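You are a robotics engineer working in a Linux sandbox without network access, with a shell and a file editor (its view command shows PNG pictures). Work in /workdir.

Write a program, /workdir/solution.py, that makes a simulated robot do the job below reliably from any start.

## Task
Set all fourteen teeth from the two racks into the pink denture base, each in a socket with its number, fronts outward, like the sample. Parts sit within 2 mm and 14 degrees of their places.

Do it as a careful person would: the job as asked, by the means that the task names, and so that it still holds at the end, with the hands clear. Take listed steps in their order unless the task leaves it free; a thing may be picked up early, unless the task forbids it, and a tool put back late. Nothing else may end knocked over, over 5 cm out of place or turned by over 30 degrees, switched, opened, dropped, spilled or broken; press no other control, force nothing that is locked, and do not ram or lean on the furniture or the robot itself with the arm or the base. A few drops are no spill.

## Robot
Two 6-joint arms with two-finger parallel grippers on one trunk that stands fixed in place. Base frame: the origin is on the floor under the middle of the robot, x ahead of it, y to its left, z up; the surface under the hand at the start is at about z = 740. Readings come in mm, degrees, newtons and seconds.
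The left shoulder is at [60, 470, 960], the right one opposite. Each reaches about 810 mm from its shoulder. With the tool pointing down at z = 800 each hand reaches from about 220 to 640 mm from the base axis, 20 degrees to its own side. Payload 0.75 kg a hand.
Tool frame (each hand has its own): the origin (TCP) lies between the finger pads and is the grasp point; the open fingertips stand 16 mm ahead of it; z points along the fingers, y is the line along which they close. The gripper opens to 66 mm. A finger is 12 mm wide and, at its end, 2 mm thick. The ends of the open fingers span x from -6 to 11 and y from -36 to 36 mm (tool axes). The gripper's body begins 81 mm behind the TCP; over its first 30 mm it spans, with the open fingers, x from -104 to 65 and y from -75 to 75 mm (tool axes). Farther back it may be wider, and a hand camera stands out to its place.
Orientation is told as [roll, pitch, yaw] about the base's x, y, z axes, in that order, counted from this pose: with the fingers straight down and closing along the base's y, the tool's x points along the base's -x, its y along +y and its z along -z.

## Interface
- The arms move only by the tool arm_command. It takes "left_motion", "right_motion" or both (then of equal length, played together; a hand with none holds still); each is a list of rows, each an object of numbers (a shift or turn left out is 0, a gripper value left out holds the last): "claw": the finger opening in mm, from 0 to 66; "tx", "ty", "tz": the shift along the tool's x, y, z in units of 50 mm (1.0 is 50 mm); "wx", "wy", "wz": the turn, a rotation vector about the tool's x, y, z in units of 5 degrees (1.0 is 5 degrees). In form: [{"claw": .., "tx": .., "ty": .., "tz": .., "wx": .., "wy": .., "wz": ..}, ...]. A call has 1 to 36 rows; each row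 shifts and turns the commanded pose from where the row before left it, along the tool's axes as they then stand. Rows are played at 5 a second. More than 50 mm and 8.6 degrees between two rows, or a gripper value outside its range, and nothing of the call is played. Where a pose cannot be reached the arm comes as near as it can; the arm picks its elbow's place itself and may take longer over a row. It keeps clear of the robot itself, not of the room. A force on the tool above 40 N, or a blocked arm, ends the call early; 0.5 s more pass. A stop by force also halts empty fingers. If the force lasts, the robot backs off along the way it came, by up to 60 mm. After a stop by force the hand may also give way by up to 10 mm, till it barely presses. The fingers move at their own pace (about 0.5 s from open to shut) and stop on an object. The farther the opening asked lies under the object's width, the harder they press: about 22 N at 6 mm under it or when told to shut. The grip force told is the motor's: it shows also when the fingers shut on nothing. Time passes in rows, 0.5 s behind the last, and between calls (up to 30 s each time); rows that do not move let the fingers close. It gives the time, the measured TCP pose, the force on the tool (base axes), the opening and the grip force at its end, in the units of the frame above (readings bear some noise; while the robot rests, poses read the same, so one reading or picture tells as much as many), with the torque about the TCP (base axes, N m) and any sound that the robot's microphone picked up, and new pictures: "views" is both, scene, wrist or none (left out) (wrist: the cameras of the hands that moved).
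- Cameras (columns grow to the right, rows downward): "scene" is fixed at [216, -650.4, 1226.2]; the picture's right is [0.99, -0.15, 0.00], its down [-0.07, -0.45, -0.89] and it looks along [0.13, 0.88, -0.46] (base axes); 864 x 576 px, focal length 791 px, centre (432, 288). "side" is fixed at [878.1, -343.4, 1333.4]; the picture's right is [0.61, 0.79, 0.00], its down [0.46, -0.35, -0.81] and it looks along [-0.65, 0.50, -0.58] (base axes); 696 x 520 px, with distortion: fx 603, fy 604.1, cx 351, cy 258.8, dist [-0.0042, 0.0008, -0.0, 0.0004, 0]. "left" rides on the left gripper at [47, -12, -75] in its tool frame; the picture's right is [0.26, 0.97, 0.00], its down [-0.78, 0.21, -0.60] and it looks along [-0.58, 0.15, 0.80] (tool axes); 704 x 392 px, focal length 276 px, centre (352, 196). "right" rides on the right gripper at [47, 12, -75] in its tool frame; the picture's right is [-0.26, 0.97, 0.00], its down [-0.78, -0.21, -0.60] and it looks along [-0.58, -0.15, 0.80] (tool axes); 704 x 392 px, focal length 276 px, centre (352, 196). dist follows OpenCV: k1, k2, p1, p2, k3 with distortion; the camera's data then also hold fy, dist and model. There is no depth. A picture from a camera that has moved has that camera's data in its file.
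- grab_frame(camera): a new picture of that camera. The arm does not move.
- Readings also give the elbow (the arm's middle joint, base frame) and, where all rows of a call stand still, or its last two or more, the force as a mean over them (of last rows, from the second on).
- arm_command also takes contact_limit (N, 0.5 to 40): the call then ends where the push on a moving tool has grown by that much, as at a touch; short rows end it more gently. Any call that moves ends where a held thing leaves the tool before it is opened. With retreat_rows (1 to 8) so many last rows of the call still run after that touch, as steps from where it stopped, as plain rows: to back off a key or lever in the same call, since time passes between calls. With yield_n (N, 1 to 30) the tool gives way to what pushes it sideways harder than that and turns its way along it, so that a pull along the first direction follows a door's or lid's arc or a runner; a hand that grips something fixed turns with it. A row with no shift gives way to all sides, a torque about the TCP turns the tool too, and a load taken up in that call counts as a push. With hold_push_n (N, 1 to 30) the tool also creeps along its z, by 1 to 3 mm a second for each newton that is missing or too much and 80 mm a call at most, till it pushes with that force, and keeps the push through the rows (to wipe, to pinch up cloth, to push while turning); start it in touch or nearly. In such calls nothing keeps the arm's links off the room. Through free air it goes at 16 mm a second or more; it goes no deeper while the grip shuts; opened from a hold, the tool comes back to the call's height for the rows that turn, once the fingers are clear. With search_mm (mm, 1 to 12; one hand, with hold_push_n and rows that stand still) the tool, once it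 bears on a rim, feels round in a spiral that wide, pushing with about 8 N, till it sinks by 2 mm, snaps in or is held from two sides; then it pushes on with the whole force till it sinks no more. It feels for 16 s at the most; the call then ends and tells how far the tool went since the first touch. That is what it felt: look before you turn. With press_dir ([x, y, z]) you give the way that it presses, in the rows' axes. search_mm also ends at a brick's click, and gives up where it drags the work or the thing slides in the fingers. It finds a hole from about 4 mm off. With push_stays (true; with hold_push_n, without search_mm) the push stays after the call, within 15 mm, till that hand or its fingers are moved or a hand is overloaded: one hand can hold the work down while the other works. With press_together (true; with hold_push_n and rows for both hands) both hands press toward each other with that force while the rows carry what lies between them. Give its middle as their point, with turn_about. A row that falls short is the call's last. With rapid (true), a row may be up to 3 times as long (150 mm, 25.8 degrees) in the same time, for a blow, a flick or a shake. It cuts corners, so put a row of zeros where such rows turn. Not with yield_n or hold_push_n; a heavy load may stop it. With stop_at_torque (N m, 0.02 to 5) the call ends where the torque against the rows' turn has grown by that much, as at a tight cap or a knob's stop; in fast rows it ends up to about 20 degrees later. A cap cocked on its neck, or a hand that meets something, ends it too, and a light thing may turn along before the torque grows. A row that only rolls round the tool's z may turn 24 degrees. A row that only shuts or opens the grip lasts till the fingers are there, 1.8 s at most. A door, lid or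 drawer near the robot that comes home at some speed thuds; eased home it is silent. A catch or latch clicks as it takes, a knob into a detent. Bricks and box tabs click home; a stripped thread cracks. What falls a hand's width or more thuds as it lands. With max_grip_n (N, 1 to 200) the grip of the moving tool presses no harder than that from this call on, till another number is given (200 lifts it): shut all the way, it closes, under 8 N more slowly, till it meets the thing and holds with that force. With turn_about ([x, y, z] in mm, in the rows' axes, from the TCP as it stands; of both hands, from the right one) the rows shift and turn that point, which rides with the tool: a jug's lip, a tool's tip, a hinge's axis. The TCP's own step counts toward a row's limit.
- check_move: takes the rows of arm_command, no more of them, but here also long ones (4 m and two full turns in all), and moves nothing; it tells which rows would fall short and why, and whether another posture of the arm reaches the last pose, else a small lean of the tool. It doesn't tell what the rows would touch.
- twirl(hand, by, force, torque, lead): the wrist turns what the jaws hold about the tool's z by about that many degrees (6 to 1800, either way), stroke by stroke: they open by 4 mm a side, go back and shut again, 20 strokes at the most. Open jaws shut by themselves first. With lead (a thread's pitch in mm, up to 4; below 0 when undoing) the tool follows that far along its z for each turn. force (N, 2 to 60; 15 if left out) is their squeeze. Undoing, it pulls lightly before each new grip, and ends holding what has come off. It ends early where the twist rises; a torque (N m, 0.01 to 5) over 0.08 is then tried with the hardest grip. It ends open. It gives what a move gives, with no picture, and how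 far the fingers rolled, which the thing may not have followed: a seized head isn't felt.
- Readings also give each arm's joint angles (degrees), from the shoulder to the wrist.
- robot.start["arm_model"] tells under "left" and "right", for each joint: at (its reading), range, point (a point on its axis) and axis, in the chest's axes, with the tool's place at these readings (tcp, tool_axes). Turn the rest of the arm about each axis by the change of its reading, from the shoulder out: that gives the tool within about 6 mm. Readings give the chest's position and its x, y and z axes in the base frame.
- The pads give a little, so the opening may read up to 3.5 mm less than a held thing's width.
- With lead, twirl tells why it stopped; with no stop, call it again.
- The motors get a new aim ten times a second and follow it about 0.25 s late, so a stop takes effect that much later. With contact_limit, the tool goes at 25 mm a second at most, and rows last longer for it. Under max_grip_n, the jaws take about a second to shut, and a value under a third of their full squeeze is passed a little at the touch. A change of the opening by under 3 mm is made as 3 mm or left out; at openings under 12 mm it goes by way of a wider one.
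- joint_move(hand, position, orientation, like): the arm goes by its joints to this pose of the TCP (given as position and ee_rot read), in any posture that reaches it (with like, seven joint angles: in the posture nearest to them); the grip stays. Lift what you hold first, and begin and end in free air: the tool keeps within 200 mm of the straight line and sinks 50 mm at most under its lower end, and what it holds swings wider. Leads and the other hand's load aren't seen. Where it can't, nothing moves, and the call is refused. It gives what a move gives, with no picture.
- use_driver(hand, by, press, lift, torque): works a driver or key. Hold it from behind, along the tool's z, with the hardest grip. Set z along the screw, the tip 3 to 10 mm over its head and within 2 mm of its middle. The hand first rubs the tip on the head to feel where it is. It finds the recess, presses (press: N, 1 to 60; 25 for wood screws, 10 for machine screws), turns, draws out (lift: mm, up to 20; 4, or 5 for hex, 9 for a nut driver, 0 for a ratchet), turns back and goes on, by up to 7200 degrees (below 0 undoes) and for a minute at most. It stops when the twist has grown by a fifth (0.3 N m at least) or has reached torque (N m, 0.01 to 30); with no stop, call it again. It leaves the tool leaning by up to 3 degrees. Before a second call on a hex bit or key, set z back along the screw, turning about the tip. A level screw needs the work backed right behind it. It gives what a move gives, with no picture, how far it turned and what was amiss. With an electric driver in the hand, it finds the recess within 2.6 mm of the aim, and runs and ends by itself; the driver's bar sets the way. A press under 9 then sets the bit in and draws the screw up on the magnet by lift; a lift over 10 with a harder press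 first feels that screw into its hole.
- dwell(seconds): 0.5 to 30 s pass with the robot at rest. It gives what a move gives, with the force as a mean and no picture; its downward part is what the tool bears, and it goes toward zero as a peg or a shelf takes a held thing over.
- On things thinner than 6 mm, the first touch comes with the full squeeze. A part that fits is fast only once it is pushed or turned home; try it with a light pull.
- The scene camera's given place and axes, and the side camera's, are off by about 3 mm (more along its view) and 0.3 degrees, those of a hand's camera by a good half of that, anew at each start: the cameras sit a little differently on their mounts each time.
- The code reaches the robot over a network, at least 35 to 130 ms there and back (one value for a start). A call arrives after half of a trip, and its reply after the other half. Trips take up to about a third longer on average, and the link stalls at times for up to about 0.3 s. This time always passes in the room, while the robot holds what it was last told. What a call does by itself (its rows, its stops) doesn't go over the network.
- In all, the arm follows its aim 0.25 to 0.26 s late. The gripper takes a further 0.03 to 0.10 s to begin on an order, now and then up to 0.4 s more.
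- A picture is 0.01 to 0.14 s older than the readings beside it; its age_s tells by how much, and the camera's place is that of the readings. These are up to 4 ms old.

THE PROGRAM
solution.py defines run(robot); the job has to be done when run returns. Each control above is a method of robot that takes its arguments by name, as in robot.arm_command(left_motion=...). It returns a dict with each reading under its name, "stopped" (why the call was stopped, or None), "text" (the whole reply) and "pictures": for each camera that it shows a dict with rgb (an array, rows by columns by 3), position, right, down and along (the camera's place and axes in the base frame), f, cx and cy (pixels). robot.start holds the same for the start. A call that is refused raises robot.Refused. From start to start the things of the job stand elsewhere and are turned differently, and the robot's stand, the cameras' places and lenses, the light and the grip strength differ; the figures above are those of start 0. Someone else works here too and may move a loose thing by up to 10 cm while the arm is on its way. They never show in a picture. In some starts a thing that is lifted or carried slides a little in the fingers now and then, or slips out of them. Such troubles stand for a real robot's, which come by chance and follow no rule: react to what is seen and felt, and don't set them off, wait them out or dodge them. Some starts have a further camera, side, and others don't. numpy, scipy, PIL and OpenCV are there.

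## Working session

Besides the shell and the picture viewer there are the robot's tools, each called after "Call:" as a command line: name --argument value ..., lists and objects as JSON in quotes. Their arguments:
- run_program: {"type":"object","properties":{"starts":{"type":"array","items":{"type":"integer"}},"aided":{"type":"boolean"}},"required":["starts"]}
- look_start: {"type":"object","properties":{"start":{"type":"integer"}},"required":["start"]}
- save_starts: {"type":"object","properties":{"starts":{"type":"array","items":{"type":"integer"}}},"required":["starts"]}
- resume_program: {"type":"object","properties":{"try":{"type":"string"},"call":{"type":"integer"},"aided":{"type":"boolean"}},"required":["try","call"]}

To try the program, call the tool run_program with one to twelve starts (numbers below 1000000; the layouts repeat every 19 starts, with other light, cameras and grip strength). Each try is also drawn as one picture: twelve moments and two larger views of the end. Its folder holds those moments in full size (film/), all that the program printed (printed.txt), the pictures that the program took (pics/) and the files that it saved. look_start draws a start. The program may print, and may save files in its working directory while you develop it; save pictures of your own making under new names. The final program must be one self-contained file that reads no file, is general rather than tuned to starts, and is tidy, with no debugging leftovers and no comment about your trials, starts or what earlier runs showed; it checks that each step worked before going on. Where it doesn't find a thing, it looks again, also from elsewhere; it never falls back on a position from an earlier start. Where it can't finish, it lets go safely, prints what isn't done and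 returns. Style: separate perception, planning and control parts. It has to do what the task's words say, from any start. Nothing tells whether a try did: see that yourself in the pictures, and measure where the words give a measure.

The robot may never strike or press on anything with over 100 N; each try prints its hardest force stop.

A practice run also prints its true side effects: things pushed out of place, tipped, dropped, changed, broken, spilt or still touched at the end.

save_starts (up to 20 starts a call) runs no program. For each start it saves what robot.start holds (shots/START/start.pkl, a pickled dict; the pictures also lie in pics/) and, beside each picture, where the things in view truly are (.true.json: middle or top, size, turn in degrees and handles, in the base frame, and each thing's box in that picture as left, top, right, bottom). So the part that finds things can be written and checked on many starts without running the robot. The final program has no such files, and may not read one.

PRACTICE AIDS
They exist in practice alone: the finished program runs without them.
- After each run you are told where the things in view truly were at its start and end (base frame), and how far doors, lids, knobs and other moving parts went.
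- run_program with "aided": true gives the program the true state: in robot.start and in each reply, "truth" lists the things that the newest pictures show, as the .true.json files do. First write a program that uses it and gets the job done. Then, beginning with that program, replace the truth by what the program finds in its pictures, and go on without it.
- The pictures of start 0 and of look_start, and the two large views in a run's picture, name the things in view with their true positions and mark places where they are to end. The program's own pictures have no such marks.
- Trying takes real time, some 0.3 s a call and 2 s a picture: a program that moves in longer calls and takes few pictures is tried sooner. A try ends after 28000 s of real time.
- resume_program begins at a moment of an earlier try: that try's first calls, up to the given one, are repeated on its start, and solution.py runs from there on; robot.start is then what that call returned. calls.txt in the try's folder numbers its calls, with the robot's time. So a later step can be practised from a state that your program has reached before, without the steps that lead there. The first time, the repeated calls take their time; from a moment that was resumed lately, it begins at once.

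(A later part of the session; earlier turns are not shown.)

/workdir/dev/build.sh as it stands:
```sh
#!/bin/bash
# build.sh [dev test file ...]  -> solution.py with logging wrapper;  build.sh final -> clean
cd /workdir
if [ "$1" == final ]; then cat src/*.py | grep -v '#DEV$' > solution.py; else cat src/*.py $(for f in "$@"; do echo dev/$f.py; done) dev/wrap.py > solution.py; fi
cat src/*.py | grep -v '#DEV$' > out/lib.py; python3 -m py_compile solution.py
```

```bash
cd /workdir; cat src/f_fit.py src/d_base.py
```

```text
# ======================================================================================
# Perception: fitting a tooth's shape to pictures
# ======================================================================================

def blurred(images, sigma):
    """Blur a stack of images with any number of channels."""
    return cv2.GaussianBlur(images.reshape(-1, *images.shape[2:]), (0, 0), sigma).reshape(images.shape)


def widened(masks, radius):
    return np.array([grown(mask, radius) > 0 for mask in masks])


def fill_in(images, known):
    """Spread the known pixels of a stack of images over the others."""
    weights = known[..., None].astype(np.float32)
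    layers = np.concatenate([images * weights, weights], -1)
    spread = sum(share * np.array([cv2.GaussianBlur(layer, (0, 0), sigma) for layer in layers])
                 for sigma, share in ((1.0, 1.0), (2.0, 1e-2), (4.0, 1e-4), (12.0, 1e-6)))
    return np.where(known[..., None], images, spread[..., :-1] / (spread[..., -1:] + 1e-14))


@dataclass(eq=False)
class Match:
    """A shape near an expected pose, and how badly it fits some pictures there."""
    shape: Shape
    expected: np.ndarray
    hinge: np.ndarray       # the axes, in the tooth's frame, along and about which it may be off
    spread: tuple           # by how much it may be off
    change: np.ndarray = field(default_factory=lambda: np.zeros(6))
    offsets: np.ndarray = None      # for each view, pixels by which it lies off its calibration
    cost: float = np.inf

    @property
    def frame(self):
        return self.expected @ self.hinge @ motion(self.change) @ inverse(self.hinge)

    @property
    def middle(self):
        return carry(self.frame, (0, 0, self.shape.height / 2))

    def resembles(self, other, degrees):
        change = inverse(self.frame) @ other.frame
        return other.shape is self.shape and length(self.middle - other.middle) < 4 and any(
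            length(step_of(change @ turn('z', yaw))[3:]) < degrees for yaw in range(0, 360, self.shape.period))


class Patches:
    """The parts of some views round a place, to be compared with drawings of a tooth.

    A drawing is the background, filled in from around the tooth, with the shape laid over it,
    shaded by whatever light fits best.  Brightness, yellowness and redness are compared.
    """

    CHANNELS = np.array([[0.3, 0.5, 1], [0.6, 0.5, -1], [0.1, -1, 0]], np.float32)
    NOISE = np.array([0.045, 0.02, 0.04], np.float32)
    BLUR = (0.75, 1.1)      # of brightness and of colour, in pixels
    STIFFNESS = np.diag([0.1, 20, 20, 20] + [100] * 7).astype(np.float32)       # against uneven light
    DOUBT = 8.0             # the cost of being off by as much as expected

    def __init__(self, views, corners, slack=0.8):
        """corners enclose the place; slack is by how many pixels each view may be off."""
        self.views, self.slack = views, slack
        outlines = np.array([view.project(corners) for view in views])
        size = np.minimum(np.ptp(outlines, axis=1).max(0).astype(int) + 10, 150)
        starts = np.round((outlines.min(1) + outlines.max(1) - size) / 2).astype(int)
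        self.pixels = starts[:, None, None] + np.indices(size).T
        self.area = size.prod()
        self.image = blurred(self.cut([view.colour for view in views]) @ self.CHANNELS, 0.5)
        self.usable = ~self.cut([view.finger_mask for view in views]) & np.array(
            [np.all((pixels >= 0) & (pixels < view.size), -1) for view, pixels in zip(views, self.pixels)])
        smooth = blurred(self.image, 0.8)
        ratio = smooth[..., 1] / (smooth[..., 0] + 0.1)
        usual = np.median(ratio, axis=(1, 2), keepdims=True)
        marked = 0.45 * np.percentile(ratio - usual, 96, axis=(1, 2), keepdims=True)
        self.ivory = (ratio - usual > np.clip(marked, 0.04, 0.1)) & (smooth[..., 2] < 0.3 * smooth[..., 0])
        self.palest = np.stack([np.minimum(usual.ravel(), 0.05) + 0.08, np.zeros(len(views))], -1)
        self.separate(self.ivory)

    def cut(self, images):
        cells = [np.clip(pixels, 0, view.size - 1) for view, pixels in zip(self.views, self.pixels)]
        return np.array([image[cell[..., 1], cell[..., 0]] for image, cell in zip(images, cells)])

    def cover(self, shape, frame, offsets=None):
        """The pixels that a shape covers."""
        return self.draw(shape, frame, self.cast(shape, frame, offsets))[..., 0] > 0.5

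    def outline(self, matches):
        """What some matches cover, with the ivory that adjoins it."""
        covered = np.any([self.cover(match.shape, match.frame, match.offsets) for match in matches], axis=0)
        return covered | (self.ivory & widened(covered, 2))

    def separate(self, teeth):
        """Fill in the background behind a mask."""
        self.background = fill_in(self.image, self.usable & ~widened(teeth, 3))
        self.weights = (self.usable[..., None] / self.NOISE).astype(np.float32)

    def cast(self, shape, frame, offsets):
        """The rays that meet a shape: their pixels, directions, first and deepest points, and widths."""
        pixels = self.pixels if offsets is None else self.pixels - offsets[:, None, None]
        directions = np.vstack([view.rays(own).reshape(-1, 3) for view, own in zip(self.views, pixels)])
        origins = np.repeat([view.camera[:3, 3] for view in self.views], self.area, axis=0)
        rays, first, deepest = shape.trace(carry(inverse(frame), origins), directions @ frame[:3, :3])
        origins, directions = origins[rays], directions[rays]
        widths = np.array([1 / view.scale_at(frame[:3, 3]) for view in self.views])[rays // self.area]
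        return rays, directions, origins + first[:, None] * directions, origins + deepest[:, None] * directions, widths

    def draw(self, shape, frame, cast):
        """Images of the terms that the shading is made of; the first is how much of a pixel is covered."""
        rays, directions, first, deepest, widths = cast
        back = inverse(frame)
        cover = np.clip(0.5 - shape.lookup(carry(back, deepest))[:, 0] / widths / 1.2, 0, 1)
        points, directions = carry(back, first), directions @ frame[:3, :3]
        values = shape.lookup(points)
        facing = np.maximum(-(values[:, 1:4] * directions).sum(1), 0.35)
        points = points + directions * np.clip(values[:, 0] / facing, -0.6, 0.3)[:, None]
        values = shape.lookup(points)
        x, y, z = frame[:3, :3] @ unit(values[:, 1:4]).T
        shelter = np.maximum(values[:, 4] + 0.36 * values[:, 0] - 0.4, 0) * (points[:, 2] > 10)
        terms = np.zeros((self.usable.size, len(self.STIFFNESS)), np.float32)
        terms[rays] = (cover * np.array([np.ones_like(x), x, y, z, x * y, x * z, y * z, x * x - y * y, z * z - 0.3,
                                         4 * shelter, points[:, 2] / 10 - 1])).T
        return terms.reshape(*self.usable.shape, -1)

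    def layers(self, terms, light):
        """The lit tooth and what it leaves of the background, each blurred as the three channels are."""
        both = np.stack([(terms @ light[:, None, :, None])[..., 0], terms[..., 0]], -1)
        sharp, soft = (blurred(both, sigma) for sigma in self.BLUR)
        tooth, cover = np.moveaxis(np.stack([sharp, soft, soft], -1), -2, 0)
        return tooth, (1 - cover) * self.background

    def illuminate(self, terms):
        """The light and tint that fit best, the misfit that is left, and each pixel's trust."""
        count = len(self.views)
        basis = blurred(terms, self.BLUR[0])
        wanted = (self.image[..., 0] - (1 - basis[..., 0]) * self.background[..., 0]).reshape(count, -1, 1)
        basis, trust = basis.reshape(count, self.area, -1), np.ones_like(self.image)
        for _ in range(2):
            weights = trust * self.weights ** 2
            weighted = (basis * weights[..., 0].reshape(count, -1, 1)).swapaxes(1, 2)
            light = np.linalg.solve(weighted @ basis + self.STIFFNESS, weighted @ wanted)[..., 0]
            tooth, rest = self.layers(terms, light)
            tint = (weights * tooth * (self.image - rest)).sum((1, 2)) / ((weights * tooth ** 2).sum((1, 2)) + 1e-6)
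            tint = np.c_[np.ones(count), np.clip(tint[:, 1:], self.palest, (0.6, 0.2))].astype(np.float32)[:, None, None]
            misfit = (tooth * tint + rest - self.image) * self.weights
            trust = 1 / (1 + misfit ** 2 / 4)
        return light, tint, misfit, trust, basis

    def slopes(self, match, free, cast, light, tint, trust, basis):
        """How the misfit changes with the free coordinates of a match, less what the light could explain."""
        def drawing(step):
            frame = replace(match, change=match.change + step).frame
            tooth, rest = self.layers(self.draw(match.shape, frame, cast), light)
            return tooth * tint + rest

        count, root, start = len(self.views), self.weights * np.sqrt(trust), drawing(0)
        steps = np.diag([0.1] * 3 + [1.0] * 3)[free]
        columns = np.stack([(drawing(step) - start) * root / float(step.sum()) for step in steps], -1)
        columns = columns.reshape(count, self.area, 3, -1)
        basis = basis * root[..., 0].reshape(count, -1, 1)
        across = basis.swapaxes(1, 2)
        columns[:, :, 0] -= basis @ np.linalg.solve(across @ basis + self.STIFFNESS, across @ columns[:, :, 0])
        return columns.reshape(count, -1, len(free))

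    def refine(self, match, rounds=6):
        """Improve a match."""
        count, free = len(self.views), np.flatnonzero(match.spread)
        scales = np.r_[np.take(match.spread, free), np.full(2 * count, self.slack)]
        x = np.r_[match.change[free], np.zeros(2 * count) if match.offsets is None else match.offsets.ravel()] / scales
        best = None
        for remaining in range(rounds, -1, -1):
            change, offsets = np.split(x * scales, [len(free)])
            match = replace(match, change=change @ np.eye(6)[free], offsets=offsets.reshape(-1, 2))
            cast = self.cast(match.shape, match.frame, match.offsets)
            light, tint, misfit, trust, basis = self.illuminate(self.draw(match.shape, match.frame, cast))
            match.cost = float(4 * np.log1p(misfit ** 2 / 4).sum() + self.DOUBT * x @ x)
            gain = np.inf if best is None else best.cost - match.cost
            best = match if gain > 0 else best
            if not remaining or abs(gain) < 0.001 * match.cost:
                return best
            slopes = self.slopes(match, free, cast, light, tint, trust, basis)
            jacobian = np.zeros((count, slopes.shape[1], len(x)), np.float32)
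            jacobian[..., :len(free)] = slopes
            for index, view in enumerate(self.views):
                across = (match.expected @ match.hinge)[:3, :3].T @ view.camera[:3, :2] / view.scale_at(match.middle)
                jacobian[index, :, len(free) + 2 * index:][:, :2] = slopes[index, :, :3] @ across
            jacobian = jacobian.reshape(-1, len(x)) * scales
            x = x - 1.2 * np.linalg.solve(jacobian.T @ jacobian + self.DOUBT * np.eye(len(x)),
                                          jacobian.T @ (misfit * np.sqrt(trust)).ravel() + self.DOUBT * x)

    def contest(self, matches, likeness=12):
        """Refine rival matches, dropping the poor and the duplicate ones; the best comes first."""
        for rounds, survivors in ((1, 20), (2, 10), (4, 6), (6, 6)):
            ranked = sorted((self.refine(match, rounds) for match in matches), key=lambda match: match.cost)
            matches = []
            for match in ranked:
                if len(matches) < survivors and not any(match.resembles(other, likeness) for other in matches):
                    matches.append(match)
            self.separate(self.outline([match for match in matches[:2] if match.cost < 1.5 * matches[0].cost]))
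        return matches

    def unexplained(self, match):
        """The cost of a match as a share of the cost of there being no tooth."""
        return match.cost / (4 * np.log1p(((self.background - self.image) * self.weights) ** 2 / 4).sum())


def hull(frame, margin=0.0):
    """Points that enclose any tooth in a pose."""
    ring = [carry(turn('z', yaw), (5.5 + margin, 0, 0)) for yaw in range(0, 360, 45)]
    return carry(frame, [point + z * UP for point in ring for z in (-1 - margin, 18 + margin)])


def upright(shape, place, yaw):
    """The guess that a tooth stands on the table."""
    return Match(shape, standing(*place[:2], TABLE_Z, yaw), shift(0, 0, 8), (2, 2, 0.7, 0, 0, 40))


def lying(shape, place, direction, roll=0, tilt=82):
    """The guess that a tooth lies with its crown in some direction, on the table if the place is low enough."""
    frame = standing(*place, direction) @ turn('y', tilt) @ turn('z', roll) @ shift(0, 0, -10)
    drop = carry(frame, shape.surface)[:, 2].min() - TABLE_Z
    spread = (0.7, 2, 2, 25, 5, 15) if drop < 8 else (2, 2, 2, 25, 15, 25)
    return Match(shape, shift(0, 0, -drop * (drop < 8)) @ frame, standing(0, 0, 10, -roll), spread)


def lying_guesses(shape, place, direction):
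    """On each of its four faces; an incisor can also rest on the hollow of its back."""
    attitudes = [(roll, 82) for roll in range(0, shape.period, 90)] + [(270, 110)] * ('incisor' in shape.kind)
    return [lying(shape, place, direction + way, *attitude) for attitude in attitudes for way in (0, 180)]


def recognise(views, place, kinds):
    """The likely ways in which a tooth of one of some kinds stands or lies near a place, the best first."""
    patches, typical = Patches(views, hull(shift(*place - 10 * UP), 4)), SHAPES['premolar']
    guesses = [upright(typical, place, 0)] * int(place[2] < SPOT_Z + 8)
    guesses += [lying(typical, place, direction) for direction in range(0, 360, 30) if abs(place[2] - SPOT_Z) > 2.5]
    rough = patches.contest(guesses)[0]
    if tilt_of(rough.frame) < 45:
        patches = Patches(views, hull(rough.frame, 1))
        patches.separate(patches.outline([rough]))
        guesses = [upright(SHAPES[kind], rough.middle, yaw) for kind in kinds for yaw in range(0, SHAPES[kind].period, 30)]
    else:
        guesses = [guess for kind in kinds
                   for guess in lying_guesses(SHAPES[kind], carry(rough.frame, (0, 0, 10)), heading(rough.frame[:3, 2]))]
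    matches = patches.contest(guesses)
    return matches, patches.unexplained(matches[0])


def lead_of(matches):
    """How many times worse than the best match the best different one is."""
    rivals = [match for match in matches if not match.resembles(matches[0], 35)]
    return rivals[0].cost / matches[0].cost if rivals else np.inf


def look_again(view, tooth):
    """A tooth's pose as one view shows it, if it has only shifted a little; and how well that fits."""
    patches = Patches([view], hull(tooth.frame, 3), slack=0.01)
    match = Match(tooth.shape, tooth.frame, inverse(tooth.frame) @ shift(*tooth.middle), (2, 2, 0.01, 0, 0, 2))
    for _ in range(2):
        match = patches.refine(match)
        patches.separate(patches.outline([match]))
    return match, patches.unexplained(match)


def fit_in_hand(view, shape, expected, spread):
    """The pose of a held tooth in the tool's frame.  spread is told about the grip, in the tool's axes."""
    patches = Patches([view.from_frame(view.tool)], hull(expected, 2), slack=0.05)
    guess = Match(shape, expected, inverse(expected) @ shift(*GRIP_POINT), spread)
    starts = [replace(guess, change=np.r_[0, 0, 0, 1.2 * np.multiply(way, spread[3:5]), 0])
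              for way in ((0, 0), (1, 0), (-1, 0), (0, 1), (0, -1))]
    patches.separate(np.any([patches.cover(shape, start.frame) for start in starts], axis=0))
    match = patches.contest(starts, 4)[0]
    return match, patches.unexplained(match)


def fit_seat(sightings, socket, filled):
    """How the tooth in a socket sits, from some (view, base's pose); and how well that fits."""
    shape = SEATED_SHAPES[socket.kind]
    patches = Patches([view.from_frame(base) for view, base in sightings], hull(socket.frame @ shift(0, 0, -1), 0.5), slack=0.4)
    others = np.zeros_like(patches.usable)
    for other in filled:
        if other is not socket and gap(other.frame[:3, 3], socket.frame[:3, 3]) < 25:
            others |= patches.cover(SEATED_SHAPES[other.kind], other.seat)
    patches.usable &= ~widened(others, 1)
    guess = Match(shape, socket.seat, shift(0, 0, 4), (0.3, 0.3, 2, 4, 4, 4))
    starts = [replace(guess, change=np.array([0, 0, height, 0, 0, 0.0])) for height in (0, 3)]
    patches.separate(np.any([patches.cover(shape, start.frame) for start in starts], axis=0))
    match = patches.contest(starts, 0)[0]
    return match, patches.unexplained(match)


# ======================================================================================
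# Perception: the denture base
# ======================================================================================

def blobs(mask, smallest):
    """The centres and areas of a mask's connected parts."""
    _, _, stats, centres = cv2.connectedComponentsWithStats(mask.astype(np.uint8))
    big = np.flatnonzero(stats[1:, cv2.CC_STAT_AREA] >= smallest) + 1
    return centres[big], stats[big, cv2.CC_STAT_AREA]


def pink_places(view):
    """Where pink things of about the base's size are, were they as high as the base."""
    places = []
    for centre, area in zip(*blobs(cv2.morphologyEx(view.pink.astype(np.uint8), cv2.MORPH_CLOSE,
                                                    np.ones((5, 5), np.uint8)), 60)):
        place = view.on_level(centre, RIM_Z - 5)
        if 400 < area / view.scale_at(place) ** 2 < 7000:
            places.append(place)
    return places


def draw_base(yaw, scale, half):
    """How red the base looks from above, at scale pixels to the millimetre."""
    def pixels(points):
        return np.round((carry(turn('z', yaw), points)[:, :2] * scale + half) * 16).astype(np.int32)

    arch = pixels(GUM_LINE)
    image = np.zeros((2 * half + 1, 2 * half + 1), np.uint8)
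    cv2.fillPoly(image, [arch], 220, cv2.LINE_AA, 4)
    cv2.polylines(image, [arch], False, 250, round(GUM_WIDTH * scale) - 1, cv2.LINE_AA, 4)
    cv2.fillPoly(image, [pixels(socket.rim) for socket in SOCKETS], 60, cv2.LINE_AA, 4)
    return image.astype(np.float32)


def match_base(view, near, sizes=(1.0,)):
    """Find the base within a few centimetres of a place: the match's quality and the base's pose.

    sizes are the apparent sizes to try, for a camera whose height is uncertain.
    """
    scale, half, span = 1.5, 66, 115
    xs, ys = np.meshgrid(*2 * [np.arange(-span, span + 1) / scale])
    ground = np.dstack([near[0] + xs, near[1] + ys, np.full(xs.shape, RIM_Z)])
    above = sample(np.clip(view.redness, 0, None), view.project(ground)) * view.shows(ground, 0)

    def match(yaw, size):
        scores = cv2.matchTemplate(above, draw_base(yaw, scale * size, half), cv2.TM_CCOEFF_NORMED)
        _, score, _, (column, row) = cv2.minMaxLoc(scores)
        return score, yaw, size, ground[row + half, column + half]

    rough = max((match(yaw, 1.0) for yaw in range(0, 360, 8)), key=lambda found: found[0])[1]
    score, yaw, size, place = max((match(yaw, size) for yaw in rough + np.arange(-15, 16, 1.5) for size in sizes),
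                                  key=lambda found: found[0])
    eye = view.camera[:3, 3]
    return score, standing(*eye + (place - eye) / size, yaw)


def blocked(teeth, points, directions):
    """Whether rays from some points run into any of some teeth, given as (shape, pose)."""
    samples = (points[:, None] + np.arange(1.0, 17.0)[:, None] * directions[:, None]).reshape(-1, 3)
    hit = np.zeros(len(samples), bool)
    for shape, frame in teeth:
        near = np.flatnonzero(length(samples - carry(frame, (0, 0, 9))) < 11)
        hit[near] |= shape.lookup(carry(inverse(frame), samples[near]))[:, 0] < 0.6
    return hit.reshape(len(points), 16).any(1)


def seated_teeth(sockets):
    """Shapes and poses, in the base's frame, of the teeth that fill some sockets."""
    return [(SHAPES[socket.kind], socket.seat) for socket in sockets]


def rim_edges(view, base, reach, filled=(), others=()):
    """Match the rims of the empty sockets.  others are further teeth, in the base's frame."""
    sockets = [socket for socket in SOCKETS if socket not in filled]
    corners = np.reshape([socket.rim for socket in sockets], (-1, 3))
    sides = np.reshape([np.roll(socket.rim, -1, 0) for socket in sockets], (-1, 3)) - corners
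    points = (corners[:, None] + np.linspace(0.22, 0.78, 4)[:, None] * sides[:, None]).reshape(-1, 3)
    camera = inverse(base) @ view.camera
    pixels = view.project(points, camera)
    along = unit(view.project(points + 0.01 * np.repeat(sides, 4, 0), camera) - pixels)
    outward = along[:, ::-1] * [-1, 1]
    found, clear = find_edges(view.redness, pixels, outward, reach, 0.035)
    clear &= view.shows(carry(base, points)) & (sample(view.pink, found + outward) > 0.5)
    clear &= ~blocked(seated_teeth(filled) + list(others), points, unit(camera[:3, 3] - points))
    return Edges(view, points[clear], found[clear], outward[clear])


def crown_edges(view, base, reach, filled, others=()):
    """Match the outlines of the seated teeth where no other tooth lies before or behind them."""
    camera, teeth = inverse(base) @ view.camera, seated_teeth(filled)
    points, normals = [np.zeros((0, 3))], [np.zeros((0, 3))]
    for index, (shape, seat) in enumerate(teeth):
        crown = shape.surface[shape.surface[:, 2] > ROOT_LENGTH + 1.5]
        spots, faces = carry(seat, crown), shape.lookup(crown)[:, 1:4] @ seat[:3, :3].T
        rays = unit(spots - camera[:3, 3])
        outline = np.flatnonzero(np.abs((faces * rays).sum(1)) < 0.12)[::3]
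        spots, faces, rays = spots[outline], faces[outline], rays[outline]
        rest = teeth[:index] + teeth[index + 1:] + list(others)
        free = ~(blocked(rest, spots + faces, rays) | blocked(rest, spots + faces, -rays))
        points.append(spots[free])
        normals.append(faces[free])
    points, normals = np.vstack(points), np.vstack(normals)
    pixels = view.project(points, camera)
    outward = unit(view.project(points + 0.01 * normals, camera) - pixels)
    found, clear = find_edges(-view.yellowness, pixels, outward, reach, 0.035)
    clear &= view.shows(carry(base, points + normals))
    return Edges(view, points[clear], found[clear], outward[clear])


def fit_base(view, base, spread, reaches=(4, 2.5, 1.5, 1.5), filled=(), others=()):
    """Refine the base's pose on the rims of its sockets and the outlines of its teeth.

    spread is how far each of the six coordinates may be off.  Returns the pose and the
    number of edge points that agree with it.
    """
    x, agreeing = np.zeros(6), 0
    for reach in reaches:
        matches = [find(view, base @ motion(x * spread), reach, filled, others) for find in (rim_edges, crown_edges)]

        def cost(x):
            camera = inverse(base @ motion(x * spread)) @ view.camera
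            misfit = np.concatenate([edges.errors(camera) for edges in matches])
            return np.r_[misfit / np.sqrt(1 + (misfit * 4 / reach) ** 2) / 0.4, x]

        result = least_squares(cost, x, max_nfev=10)
        x, agreeing = result.x, int(np.sum(np.abs(result.fun[:-6]) < 0.75))
    return base @ motion(x * spread), agreeing
```

```bash
cd /workdir; dev/build.sh; cat src/bb_teeth.py | head -130; cat dev/lib.py dev/kv.py
```

```text
# Each crown is a blend of lumps with hollows cut out of it.  Both are rounded boxes: the middle's
# y and z, half width, half depth, height below and above the middle, squareness of the level and
# of the upright section, and how y leans with z.
CROWNS = {
    'central incisor': (
        [(-0.05, 11.94, 3.14, 2.84, 5.87, 3.37, 2.93, 3.29, 0.07),
         (-1.09, 13.44, 3.45, 1.09, 4.14, 3.3, 3.3, 2.75, -0.07)],
        [(3.33, 15.35, 5.09, 3.35, 6.56, 4.26, 2.99, 2.57, -0.13)]),
    'lateral incisor': (
        [(0.2, 11.84, 2.39, 3.04, 5.19, 3.31, 2.91, 3.54, 0.13),
         (-1.18, 13.48, 2.57, 1, 3.61, 2.79, 3.51, 2.91, 0.02)],
        [(4.58, 14.22, 4.85, 4.38, 5.72, 4.59, 2.95, 2.3, -0.14)]),
    'canine': (
        [(-0.32, 10.45, 3.03, 3.34, 4.24, 5.68, 2.31, 2.22, -0.11),
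         (-0.87, 11.8, 3.07, 2.37, 4.54, 5.86, 2.34, 2.35, -0.08)],
        [(3.03, 16.64, 4.11, 2.2, 5.58, 3.59, 2.74, 2.5, -0.11)]),
    'premolar': (
        [(0, 11.17, 2.96, 4.1, 4.31, 4.53, 2.63, 2.69, 0)],
        [(0, 18.81, 100, 3.69, 5, 5, 1, 1, 0)]),
    'molar': (
        [(0, 11.34, 4.49, 4.89, 4.54, 4.38, 2.97, 3.18, 0)],
        [(0, 18.77, 100, 5.44, 5, 5, 1, 1, 0),
         (0, 19.5, 6.63, 100, 5, 5, 1, 1, 0)]),
}
ROOT_PLAY = (1.12, 0.22)        # how far the root lies inside its socket's rim, at its tip and top


def rounded_box(x, y, z, numbers):
    """About how far the points of a grid are from the surface of a lump."""
    middle_y, middle_z, wide, deep, below, above, level, upright, lean = numbers
    y, z = y - middle_y - lean * (z - middle_z), z - middle_z
    size = (np.abs(x / wide) ** level + np.abs(y / deep) ** level) ** (upright / level)
    size = (size + np.abs(z / np.where(z < 0, below, above)) ** upright) ** (1 / upright)
    return (size - 1) / (length(np.stack(np.gradient(size, Shape.STEP), -1)) + 1e-3)


class Shape:
    """A kind of tooth.  Its frame is at the root's tip, with z up and the front toward -y."""

    STEP = 0.25
    CORNER = np.array([-6.5, -7.0, -1.5])
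    COUNTS = np.array([53, 57, 87])

    def __init__(self, kind, lumps, hollows, cut=0.0):
        """cut is how much of the root is left out."""
        self.kind = kind
        self.period = 180 if 'molar' in kind else 360       # the turn after which it looks the same
        x, y, z = np.ix_(*[low + self.STEP * np.arange(count) for low, count in zip(self.CORNER, self.COUNTS)])
        crown = -0.35 * np.logaddexp.reduce([-rounded_box(x, y, z, lump) / 0.35 for lump in lumps])
        for hollow in hollows:
            crown = 0.1 * np.logaddexp(crown / 0.1, -rounded_box(x, y, z, hollow) / 0.1)
        depth, front, back = next(row[3:6] for row in SOCKET_TABLE if row[6] == kind)
        slant = (back - front) / depth / 2
        sides = np.maximum((np.abs(x) - (front + back) / 4 - slant * y) / np.hypot(1, slant), np.abs(y) - depth / 2)
        walls = np.maximum(sides + np.interp(z, (0, ROOT_LENGTH), ROOT_PLAY), z - ROOT_LENGTH)
        self.distances = np.maximum(np.minimum(crown, walls), cut - z).astype(np.float32)
        normals = unit(np.stack(np.gradient(self.distances), -1))
        shelter = ndimage.gaussian_filter(np.clip(0.5 - self.distances / self.STEP, 0, 1), 1.0 / self.STEP)
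        self.table = np.concatenate([self.distances[..., None], normals, shelter[..., None]], -1).reshape(-1, 5)

    @cached_property
    def surface(self):
        """Points all over the tooth."""
        cells = np.argwhere(np.abs(self.distances[::2, ::2, ::2]) < self.STEP) * 2
        values = self.table[np.ravel_multi_index(cells.T, self.COUNTS)]
        return self.CORNER + cells * self.STEP - values[:, :1] * values[:, 1:4]

    @cached_property
    def height(self):
        return self.surface[:, 2].max()

    def cells(self, points):
        return np.clip((points - self.CORNER) / self.STEP, 0, self.COUNTS - 1.001)

    def lookup(self, points):
        """For each point: its distance from the surface, the normal, and how sheltered it is."""
        cells = self.cells(points)
        whole = cells.astype(int)
        strides = np.array([self.COUNTS[1] * self.COUNTS[2], self.COUNTS[2], 1])
        values = self.table[(np.indices((2, 2, 2)).T @ strides)[..., None] + whole @ strides]
        for share in (cells - whole).T[::-1, :, None].astype(np.float32):
            values = values[0] + share * (values[1] - values[0])
        return values

    def trace(self, origins, directions):
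        """Follow rays: which come near the tooth, and how far it is to their first and deepest points."""
        with np.errstate(divide='ignore'):
            ends = (np.array([self.CORNER + 1, self.CORNER + self.COUNTS * self.STEP - 1])[:, None] - origins) / directions
        near, far = ends.min(0).max(1), ends.max(0).min(1)
        rays = np.flatnonzero(far > near)
        origins, directions, near, far = origins[rays], directions[rays], near[rays], far[rays]

        def distances(along):
            cells = (self.cells(origins + along[..., None] * directions) + 0.5).astype(int)
            return self.distances[cells[..., 0], cells[..., 1], cells[..., 2]]

        along, first = near, near
        least = np.full(len(rays), 9.0)
        deepest = near
        for _ in range(22):
            distance = distances(along)
            first = np.where((distance < least) & (least > 0.0), along, first)
            deepest, least = np.where(distance < least, along, deepest), np.minimum(distance, least)
            along = np.minimum(along + np.maximum(0.85 * distance, 0.5), far)
        keep = least < 0.8
        rays, origins, directions, first, deepest = (item[keep] for item in (rays, origins, directions, first, deepest))
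        for step in (0.4, 0.2):
            trials = deepest + np.array([[-step], [0], [step]])
            values = self.lookup((origins + trials[..., None] * directions).reshape(-1, 3))[:, 0].reshape(3, -1)
            deepest = trials[values.argmin(0), np.arange(len(rays))]
        return rays, first, deepest


SHAPES = {kind: Shape(kind, *crown) for kind, crown in CROWNS.items()}
SEATED_SHAPES = {kind: Shape(kind, *crown, cut=SOCKET_DEPTH) for kind, crown in CROWNS.items()}


exec(open('/workdir/out/lib.py').read())
import pickle,sys,time
np.set_printoptions(suppress=True,linewidth=220,precision=2,formatter={'float':lambda v:'%.2f'%v})
def load(run):
    L=[]
    with open(f'/workdir/runs/{run}/log.pkl','rb') as f:
        while 1:
            try: L.append(pickle.load(f))
            except EOFError: return L
class Pic(dict):
    def __getitem__(s,k):
        v=dict.__getitem__(s,k);return cv2.imdecode(v,1) if k=='rgb' and v.ndim<3 else v
_load=load
def load(run):
    L=_load(run)
    for r in L: r['pictures']={c:Pic(p) for c,p in r['pictures'].items()}
    return L
def save(im,name='a',k=1): cv2.imwrite(f'/workdir/out/{name}.png',cv2.resize(np.ascontiguousarray(im),None,fx=k,fy=k,interpolation=cv2.INTER_CUBIC)[...,::-1] if im.ndim==3 else im)
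def tile(ims,cols):
    h=max(i.shape[0] for i in ims);w=max(i.shape[1] for i in ims);W=np.zeros((h*((len(ims)+cols-1)//cols),w*cols,3),np.uint8)
    for k,i in enumerate(ims): W[k//cols*h:k//cols*h+i.shape[0],k%cols*w:k%cols*w+i.shape[1]]=i
    return W
class Fake:
    def __init__(s,start): s.start=start
exec(open('/workdir/dev/lib.py').read())
def keeps(run):
    K=pickle.load(open(f'/workdir/runs/{run}/keep.pkl','rb'));L=load(run);st=L[0]
    ch={h:Chain(st['arm_model'][h],np.array(st['chest position'])) for h in('left','right')}
    for k in K:
        if 'hand' in k:
            c=Calibration(ch[k['hand']],k['cal'][1]);c.values=k['cal'][0] if len(k['cal'][0])==21 else np.insert(k['cal'][0],13,[0,0]);k['view']=View(L[k['n']]['pictures'][k['hand']],c,k['joints'],k['opening']);k['rep']=L[k['n']]
    return K
def groups(K):
    G=[];prev=None
    for k in K:
        if k['tag']=='base': continue
        if k['tag']=='examine' and (prev is None or prev['tag']!='examine' or gap(prev['place'],k['place'])>3): G.append([])
        G[-1].append(k);prev=k
    return G
def crop(v,c,w=60,h=60,k=3,text=''):
    im=cv2.getRectSubPix(np.clip(v.colour*190,0,255).astype(np.uint8),(w,h),(float(c[0]),float(c[1])));im=cv2.resize(im,None,fx=k,fy=k,interpolation=cv2.INTER_CUBIC)
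    cv2.putText(im,text,(2,10),0,.38,(0,255,0),1);return im
def rgb(im): return np.clip(im@np.linalg.inv(Patches.CHANNELS)*190,0,255).astype(np.uint8)
def picture(P,m,k=3,text=''):
    cast=P.cast(m.shape,m.frame,m.offsets);terms=P.draw(m.shape,m.frame,cast);light,tint,mis,_,_=P.illuminate(terms);t,r=P.layers(terms,light);D=t*tint+r;out=[]
    for i,v in enumerate(P.views):
        a=cv2.resize(rgb(P.image[i]),None,fx=k,fy=k,interpolation=cv2.INTER_CUBIC);b=cv2.resize(rgb(D[i]*P.usable[i][...,None]),None,fx=k,fy=k,interpolation=cv2.INTER_CUBIC)
        c=cv2.resize(terms[i,...,0],None,fx=k,fy=k,interpolation=cv2.INTER_CUBIC)>.5;e=c&~(cv2.erode(c.astype(np.uint8),np.ones((3,3)))>0);o=a.copy();o[e]=(0,255,255)
        out.append(np.hstack([o,b]))
    im=np.hstack(out);cv2.putText(im,text,(2,10),0,.38,(0,255,0),1);return im
```

Call:
run_program --starts '[0,14]' --aided true

```text
start 0: the program ran to its end; ended at 321 s after 95 calls; force stops 0; side effects: dt l3 is still touched; picture: runs/011_start0/film.png
truly, at the start (base frame, mm): pink denture base middle [324.0, 70.0, 772.0], turned -43.0 degrees; central incisor middle [329.0, -31.0, 749.0], turned 78.0 degrees; lateral incisor middle [514.0, -11.0, 748.0], turned -126.0 degrees; canine middle [606.0, 56.0, 749.0], turned 53.0 degrees; premolar middle [378.0, 210.0, 748.0], turned 68.0 degrees; premolar middle [376.0, 165.0, 748.0], turned 129.0 degrees; molar middle [492.0, 230.0, 748.0], turned -69.0 degrees; molar middle [561.0, 237.0, 748.0], turned 3.0 degrees; central incisor middle [420.0, 49.0, 749.0], turned -174.0 degrees; lateral incisor middle [461.0, -101.0, 748.0], turned 70.0 degrees; canine middle [503.0, 125.0, 749.0], turned 90.0 degrees; premolar middle [363.0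, -132.0, 748.0], turned -72.0 degrees; premolar middle [472.0, 37.0, 748.0], turned -15.0 degrees; molar middle [429.0, 115.0, 748.0], turned 7.0 degrees; molar middle [472.0, -170.0, 748.0], turned -104.0 degrees; dial middle [580.0, 310.0, 788.0], turned to 0.0 degrees (shut 0.0, open 355.0)
truly, at the end (base frame, mm): pink denture base middle [324.0, 70.0, 772.0], turned -43.0 degrees; central incisor middle [329.0, -31.0, 749.0], turned 78.0 degrees; lateral incisor middle [514.0, -11.0, 748.0], turned -126.0 degrees; canine middle [605.0, 58.0, 776.0], turned 54.0 degrees; premolar middle [378.0, 210.0, 748.0], turned 68.0 degrees; premolar middle [376.0, 165.0, 748.0], turned 129.0 degrees; molar middle [492.0, 230.0, 748.0], turned -69.0 degrees; molar middle [561.0, 237.0, 748.0], turned 3.0 degrees; central incisor middle [420.0, 49.0, 749.0], turned -174.0 degrees; lateral incisor middle [461.0, -101.0, 748.0], turned 70.0 degrees; canine middle [503.0, 125.0, 749.0], turned 90.0 degrees; premolar middle [363.0, -132.0, 748.0], turned -72.0 degrees; premolar middle [472.0, 37.0, 748.0], turned -15.0 degrees; molar middle [429.0, 115.0, 748.0], turned 7.0 degrees; molar middle [472.0, -170.0, 748.0], turned -104.0 degrees; cast brush middle [560.0, 120.0, 748.0], turned -82.0 degrees
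truly, parts that move: dial turns from 0 (shut) to 355 (open) degrees: 0 at the start, 0 to 0 on the way, 0 at the end; kitchen scale tare button slides from 0 (shut) to 2 (open) mm: -0 at the start, -0 to -0 on the way, -0 at the end
TypeError: 'float' object is not subscriptable

wall 472 cpu 107 mem 323

start 14: the program ran to its end; ended at 339 s after 104 calls; force stops 0; side effects: dt l5 is still touched; picture: runs/011_start14/film.png
truly, at the start (base frame, mm): pink denture base middle [388.0, 4.0, 772.0], turned 98.0 degrees; central incisor middle [517.0, -112.0, 749.0], turned -177.0 degrees; lateral incisor middle [347.0, 91.0, 748.0], turned 83.0 degrees; canine middle [473.0, 19.0, 749.0], turned 3.0 degrees; premolar middle [556.0, 66.0, 748.0], turned -95.0 degrees; premolar middle [549.0, -21.0, 748.0], turned -7.0 degrees; molar middle [526.0, 172.0, 748.0], turned -4.0 degrees; molar middle [537.0, 253.0, 748.0], turned 9.0 degrees; central incisor middle [497.0, 18.0, 749.0], turned -25.0 degrees; lateral incisor middle [488.0, 50.0, 748.0], turned 157.0 degrees; canine middle [476.0, -44.0, 749.0], turned -29.0 degrees; premolar middle [510.0, -167.0, 748.0], turned -168.0 degrees; premolar middle [415.0, -116.0, 748.0], turned 87.0 degrees; molar middle [379.0, -210.0, 748.0], turned 14.0 degrees; molar middle [530.0, 25.0, 748.0], turned 166.0 degrees; tooth rack middle [470.0, 190.0, 746.0], turned -90.0 degrees
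truly, at the end (base frame, mm): pink denture base middle [388.0, 4.0, 772.0], turned 98.0 degrees; central incisor middle [517.0, -112.0, 749.0], turned -177.0 degrees; lateral incisor middle [347.0, 91.0, 748.0], turned 83.0 degrees; canine middle [473.0, 19.0, 749.0], turned 3.0 degrees; premolar middle [556.0, 66.0, 748.0], turned -95.0 degrees; premolar middle [548.0, -22.0, 770.0], turned -7.0 degrees; molar middle [526.0, 172.0, 748.0], turned -4.0 degrees; molar middle [537.0, 253.0, 748.0], turned 9.0 degrees; central incisor middle [497.0, 18.0, 749.0], turned -25.0 degrees; lateral incisor middle [488.0, 50.0, 748.0], turned 157.0 degrees; canine middle [476.0, -44.0, 749.0], turned -29.0 degrees; premolar middle [510.0, -167.0, 748.0], turned -168.0 degrees; premolar middle [415.0, -116.0, 748.0], turned 87.0 degrees; molar middle [379.0, -210.0, 748.0], turned 14.0 degrees; molar middle [530.0, 25.0, 748.0], turned 166.0 degrees; cast brush middle [610.0, 70.0, 748.0], turned -82.0 degrees
truly, parts that move: dial turns from 0 (shut) to 355 (open) degrees: 0 at the start, 0 to 0 on the way, 0 at the end; kitchen scale tare button slides from 0 (shut) to 2 (open) mm: -0 at the start, -0 to -0 on the way, -0 at the end
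TypeError: 'float' object is not subscriptable

wall 489 cpu 95 mem 365
```

```bash
cd /workdir; cat runs/011_start0/out.txt; cat runs/011_start14/out.txt
```

```text
#33 t80 base [324.1 70.7 804.5] -42.62320945344805
#36 t93 examined premolar [378.6 212.0 747.1] yaw 69 tilt 0 3 u 0.12 lead 1.78 [378.4 211.8 747.9] | TRUE premola d[-0.6 -2.0 0.9] yaw 68 tilt 0
#39 t106 examined premolar [375.8 165.5 746.3] yaw 132 tilt 0 3 u 0.14 lead 1.76 [375.8 165.2 747.0] | TRUE premola d[0.2 -0.5 1.7] yaw 129 tilt 0
#42 t122 examined molar [428.4 116.0 746.9] yaw 7 tilt 0 3 u 0.13 lead 1.44 [428.9 115.5 747.2] | TRUE molar d[0.6 -1.0 1.1] yaw 7 tilt 0
#45 t138 examined canine [502.5 124.5 748.1] yaw 91 tilt 0 3 u 0.09 lead 1.73 [503.2 124.6 748.4] | TRUE canine d[0.5 0.5 0.9] yaw 90 tilt 0
#48 t152 examined premolar [472.7 37.3 747.1] yaw -14 tilt 0 3 u 0.11 lead 1.82 [472.8 37.4 748.3] | TRUE premola d[-0.7 -0.3 0.9] yaw -15 tilt 0
#51 t164 examined central incisor [420.0 49.1 747.9] yaw -176 tilt 0 3 u 0.12 lead 1.30 [420.4 49.7 747.6] | TRUE central d[0.0 -0.1 1.1] yaw -174 tilt 0
#56 t187 examined central incisor [328.9 -30.9 748.2] yaw 76 tilt 0 3 u 0.08 lead 1.85 [329.5 -30.8 748.4] | TRUE central d[0.1 -0.1 0.8] yaw 78 tilt 0
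#59 t201 examined premolar [362.9 -132.1 747.1] yaw 106 tilt 0 3 u 0.09 lead 2.41 [362.7 -132.2 748.4] | TRUE premola d[0.1 0.1 0.9] yaw -72 tilt 0
#62 t214 examined lateral incisor [461.0 -100.9 748.0] yaw 70 tilt 0 3 u 0.06 lead 2.82 [461.5 -101.0 749.1] | TRUE lateral d[0.0 -0.1 -0.0] yaw 70 tilt 0
#65 t227 examined molar [471.8 -171.0 747.8] yaw 75 tilt 0 3 u 0.08 lead 1.71 [472.2 -171.1 748.9] | TRUE molar d[0.2 1.0 0.2] yaw -104 tilt 0
#68 t239 examined lateral incisor [514.7 -11.1 748.0] yaw -128 tilt 0 3 u 0.06 lead 2.48 [514.3 -11.1 749.2] | TRUE lateral d[-0.7 0.1 -0.0] yaw -126 tilt 0
#73 t258 examined canine [606.9 55.8 748.1] yaw 57 tilt 0 3 u 0.10 lead 1.71 [607.8 55.7 748.2] | TRUE canine d[-0.9 0.2 0.9] yaw 53 tilt 0
#76 t271 examined molar [561.7 238.0 747.5] yaw 3 tilt 0 3 u 0.11 lead 1.35 [561.9 238.3 748.6] | TRUE molar d[-0.7 -1.0 0.5] yaw 3 tilt 0
#79 t284 examined molar [492.3 230.5 746.6] yaw 111 tilt 0 3 u 0.12 lead 1.74 [492.9 230.1 747.2] | TRUE molar d[-0.3 -0.5 1.4] yaw -69 tilt 0
#79 t284 base [323.3 71.4 804.5] -42.576748900077725 missing []
#79 t284 ----- canine [605.1 56.9 748.8] for 3 left left lean 34 skew 0  w 6.5
#81 t304 confirm u 0.12 [0.0 0.0 -0.0 0.0 0.0 -0.2]
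#92 t318 settled [0.6 0.7]
#93 t318 confirm u 0.12 [0.6 -0.3 -0.0 0.0 0.0 -5.4]
#95 t320 in hand u 0.08 [0.0 0.4 0.1 1.3 3.5 -3.3] tip [0.7 -0.2 -0.3] w 5.3 tilt 5 | TRUE canine d[-0.3 0.1 0.1] yaw 54 tilt 3
Traceback (most recent call last):
  File "solution.py", line 2103, in run
    try: _run(_R)
         ~~~~^^^^
  File "solution.py", line 2066, in run
    job.work()
    ~~~~~~~~^^
  File "solution.py", line 2055, in work
    if not self.step():
           ~~~~~~~~~^^
  File "solution.py", line 2034, in step
    self.deliver()
    ~~~~~~~~~~~~^^
  File "solution.py", line 2014, in deliver
    mouth, rest = self.planner.destination(self.carrying, straight_on)
                  ~~~~~~~~~~~~~~~~~~~~~~~~^^^^^^^^^^^^^^^^^^^^^^^^^^^^
  File "solution.py", line 1497, in destination
    direct = self.socket_costs(move.hold[None], move.socket, ground)[arm, 0] + (0 if straight_on else np.inf)
                               ~~~~~~~~~^^^^^^
  File "solution.py", line 1292, in __getitem__
    return Hold(self.shape, self.tool[index], self.width[index])
                                              ~~~~~~~~~~^^^^^^^
TypeError: 'float' object is not subscriptable

wall 472 cpu 107 mem 323
#40 t103 base [379.7 6.0 804.5] 98.22818764922323
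#43 t120 examined molar [530.6 256.6 748.6] yaw 11 tilt 0 3 u 0.06 lead 1.89 [530.4 256.6 750.2] | TRUE molar d[6.4 -3.6 -0.6] yaw 9 tilt 0
#46 t135 examined molar [519.4 175.1 748.5] yaw -2 tilt 0 3 u 0.07 lead 1.98 [519.1 175.2 750.4] | TRUE molar d[6.6 -3.1 -0.5] yaw -4 tilt 0
#49 t147 examined premolar [549.9 69.4 748.9] yaw 86 tilt 0 3 u 0.06 lead 2.26 [549.1 69.6 751.1] | TRUE premola d[6.1 -3.4 -0.9] yaw -95 tilt 0
#52 t161 examined lateral incisor [481.6 52.5 748.3] yaw 157 tilt 0 3 u 0.06 lead 2.53 [481.9 52.9 749.1] | TRUE lateral d[6.4 -2.5 -0.3] yaw 157 tilt 0
#55 t173 examined central incisor [490.2 20.7 749.4] yaw -24 tilt 0 3 u 0.07 lead 1.73 [489.8 20.1 750.3] | TRUE central d[6.8 -2.7 -0.4] yaw -25 tilt 0
#58 t186 examined molar [523.9 28.0 748.5] yaw 166 tilt 0 3 u 0.07 lead 1.98 [523.8 28.4 750.2] | TRUE molar d[6.1 -3.0 -0.5] yaw 166 tilt 0
#61 t199 examined canine [466.7 22.0 749.2] yaw 4 tilt 0 3 u 0.05 lead 2.43 [466.5 21.2 750.2] | TRUE canine d[6.3 -3.0 -0.2] yaw 3 tilt 0
#66 t219 examined premolar [543.5 -19.0 748.4] yaw 172 tilt 0 3 u 0.05 lead 3.55 [543.1 -19.3 750.2] | TRUE premola d[5.5 -2.0 -0.4] yaw -7 tilt 0
#69 t232 examined central incisor [510.4 -110.5 749.7] yaw -180 tilt 0 3 u 0.06 lead 2.25 [510.2 -109.7 750.7] | TRUE central d[6.6 -1.5 -0.7] yaw -177 tilt 0
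#72 t244 examined premolar [503.6 -166.2 748.8] yaw 12 tilt 0 3 u 0.06 lead 2.79 [503.7 -166.0 750.5] | TRUE premola d[6.4 -0.8 -0.8] yaw -168 tilt 0
#75 t257 examined premolar [408.2 -114.1 747.6] yaw 91 tilt 0 3 u 0.07 lead 2.38 [408.1 -114.0 748.9] | TRUE premola d[6.8 -1.9 0.4] yaw 87 tilt 0
#78 t269 examined canine [469.1 -41.6 749.2] yaw -33 tilt 0 3 u 0.05 lead 2.85 [469.0 -42.1 749.5] | TRUE canine d[6.9 -2.4 -0.2] yaw -29 tilt 0
#81 t282 examined molar [372.4 -208.7 747.2] yaw 14 tilt 0 3 u 0.08 lead 1.89 [372.6 -208.7 748.3] | TRUE molar d[6.6 -1.3 0.8] yaw 14 tilt 0
#86 t301 examined lateral incisor [339.8 92.5 747.4] yaw 83 tilt 0 3 u 0.06 lead 2.56 [340.2 92.4 748.3] | TRUE lateral d[7.2 -1.5 0.6] yaw 83 tilt 0
#86 t301 base [378.9 6.0 804.5] 98.19903797807466 missing []
#86 t301 ----- premolar [541.4 -19.1 747.8] for 5 right right lean 34 skew 0  w 5.9
#90 t321 confirm u 0.06 [0.2 0.6 0.0 0.0 0.0 -1.2]
#101 t336 settled [0.3 0.0]
#102 t336 confirm u 0.07 [0.0 -0.5 0.0 0.0 0.0 -1.0]
#104 t339 in hand u 0.04 [0.4 0.0 -0.2 -3.0 0.1 -0.6] tip [0.4 0.5 -0.2] w 4.4 tilt 2 | TRUE premola d[7.6 -2.4 -0.2] yaw -7 tilt 4
Traceback (most recent call last):
  File "solution.py", line 2103, in run
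    try: _run(_R)
         ~~~~^^^^
  File "solution.py", line 2066, in run
    job.work()
    ~~~~~~~~^^
  File "solution.py", line 2055, in work
    if not self.step():
           ~~~~~~~~~^^
  File "solution.py", line 2034, in step
    self.deliver()
    ~~~~~~~~~~~~^^
  File "solution.py", line 2014, in deliver
    mouth, rest = self.planner.destination(self.carrying, straight_on)
                  ~~~~~~~~~~~~~~~~~~~~~~~~^^^^^^^^^^^^^^^^^^^^^^^^^^^^
  File "solution.py", line 1497, in destination
    direct = self.socket_costs(move.hold[None], move.socket, ground)[arm, 0] + (0 if straight_on else np.inf)
                               ~~~~~~~~~^^^^^^
  File "solution.py", line 1292, in __getitem__
    return Hold(self.shape, self.tool[index], self.width[index])
                                              ~~~~~~~~~~^^^^^^^
TypeError: 'float' object is not subscriptable

wall 489 cpu 95 mem 365
```

```bash
cd /workdir; sed -i 's/return Hold(self.shape, self.tool\[index\], self.width\[index\])/return Hold(self.shape, self.tool[index], np.asarray(self.width)[index])/' src/k_plan.py; dev/build.sh; cat dev/rp.py
```

```text
exec(open('/workdir/dev/kv.py').read())
class Replay:
    Refused=KeyError
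    def __init__(s,L): s.L=L;s.start=L[0];s.n=0
    def __getattr__(s,name):
        def call(**kw):
            s.n+=1;assert s.L[s.n]['call']==name,(s.n,name,s.L[s.n]['call']);return s.L[s.n]
        return call
def replay(run):
    L=load(run);R=Replay(L);arms=[Arm(R,h) for h in('left','right')]
    for a in arms: a.jump(np.zeros(6))
    ev,seen=look_round(arms);return L,R,arms,ev,seen
```

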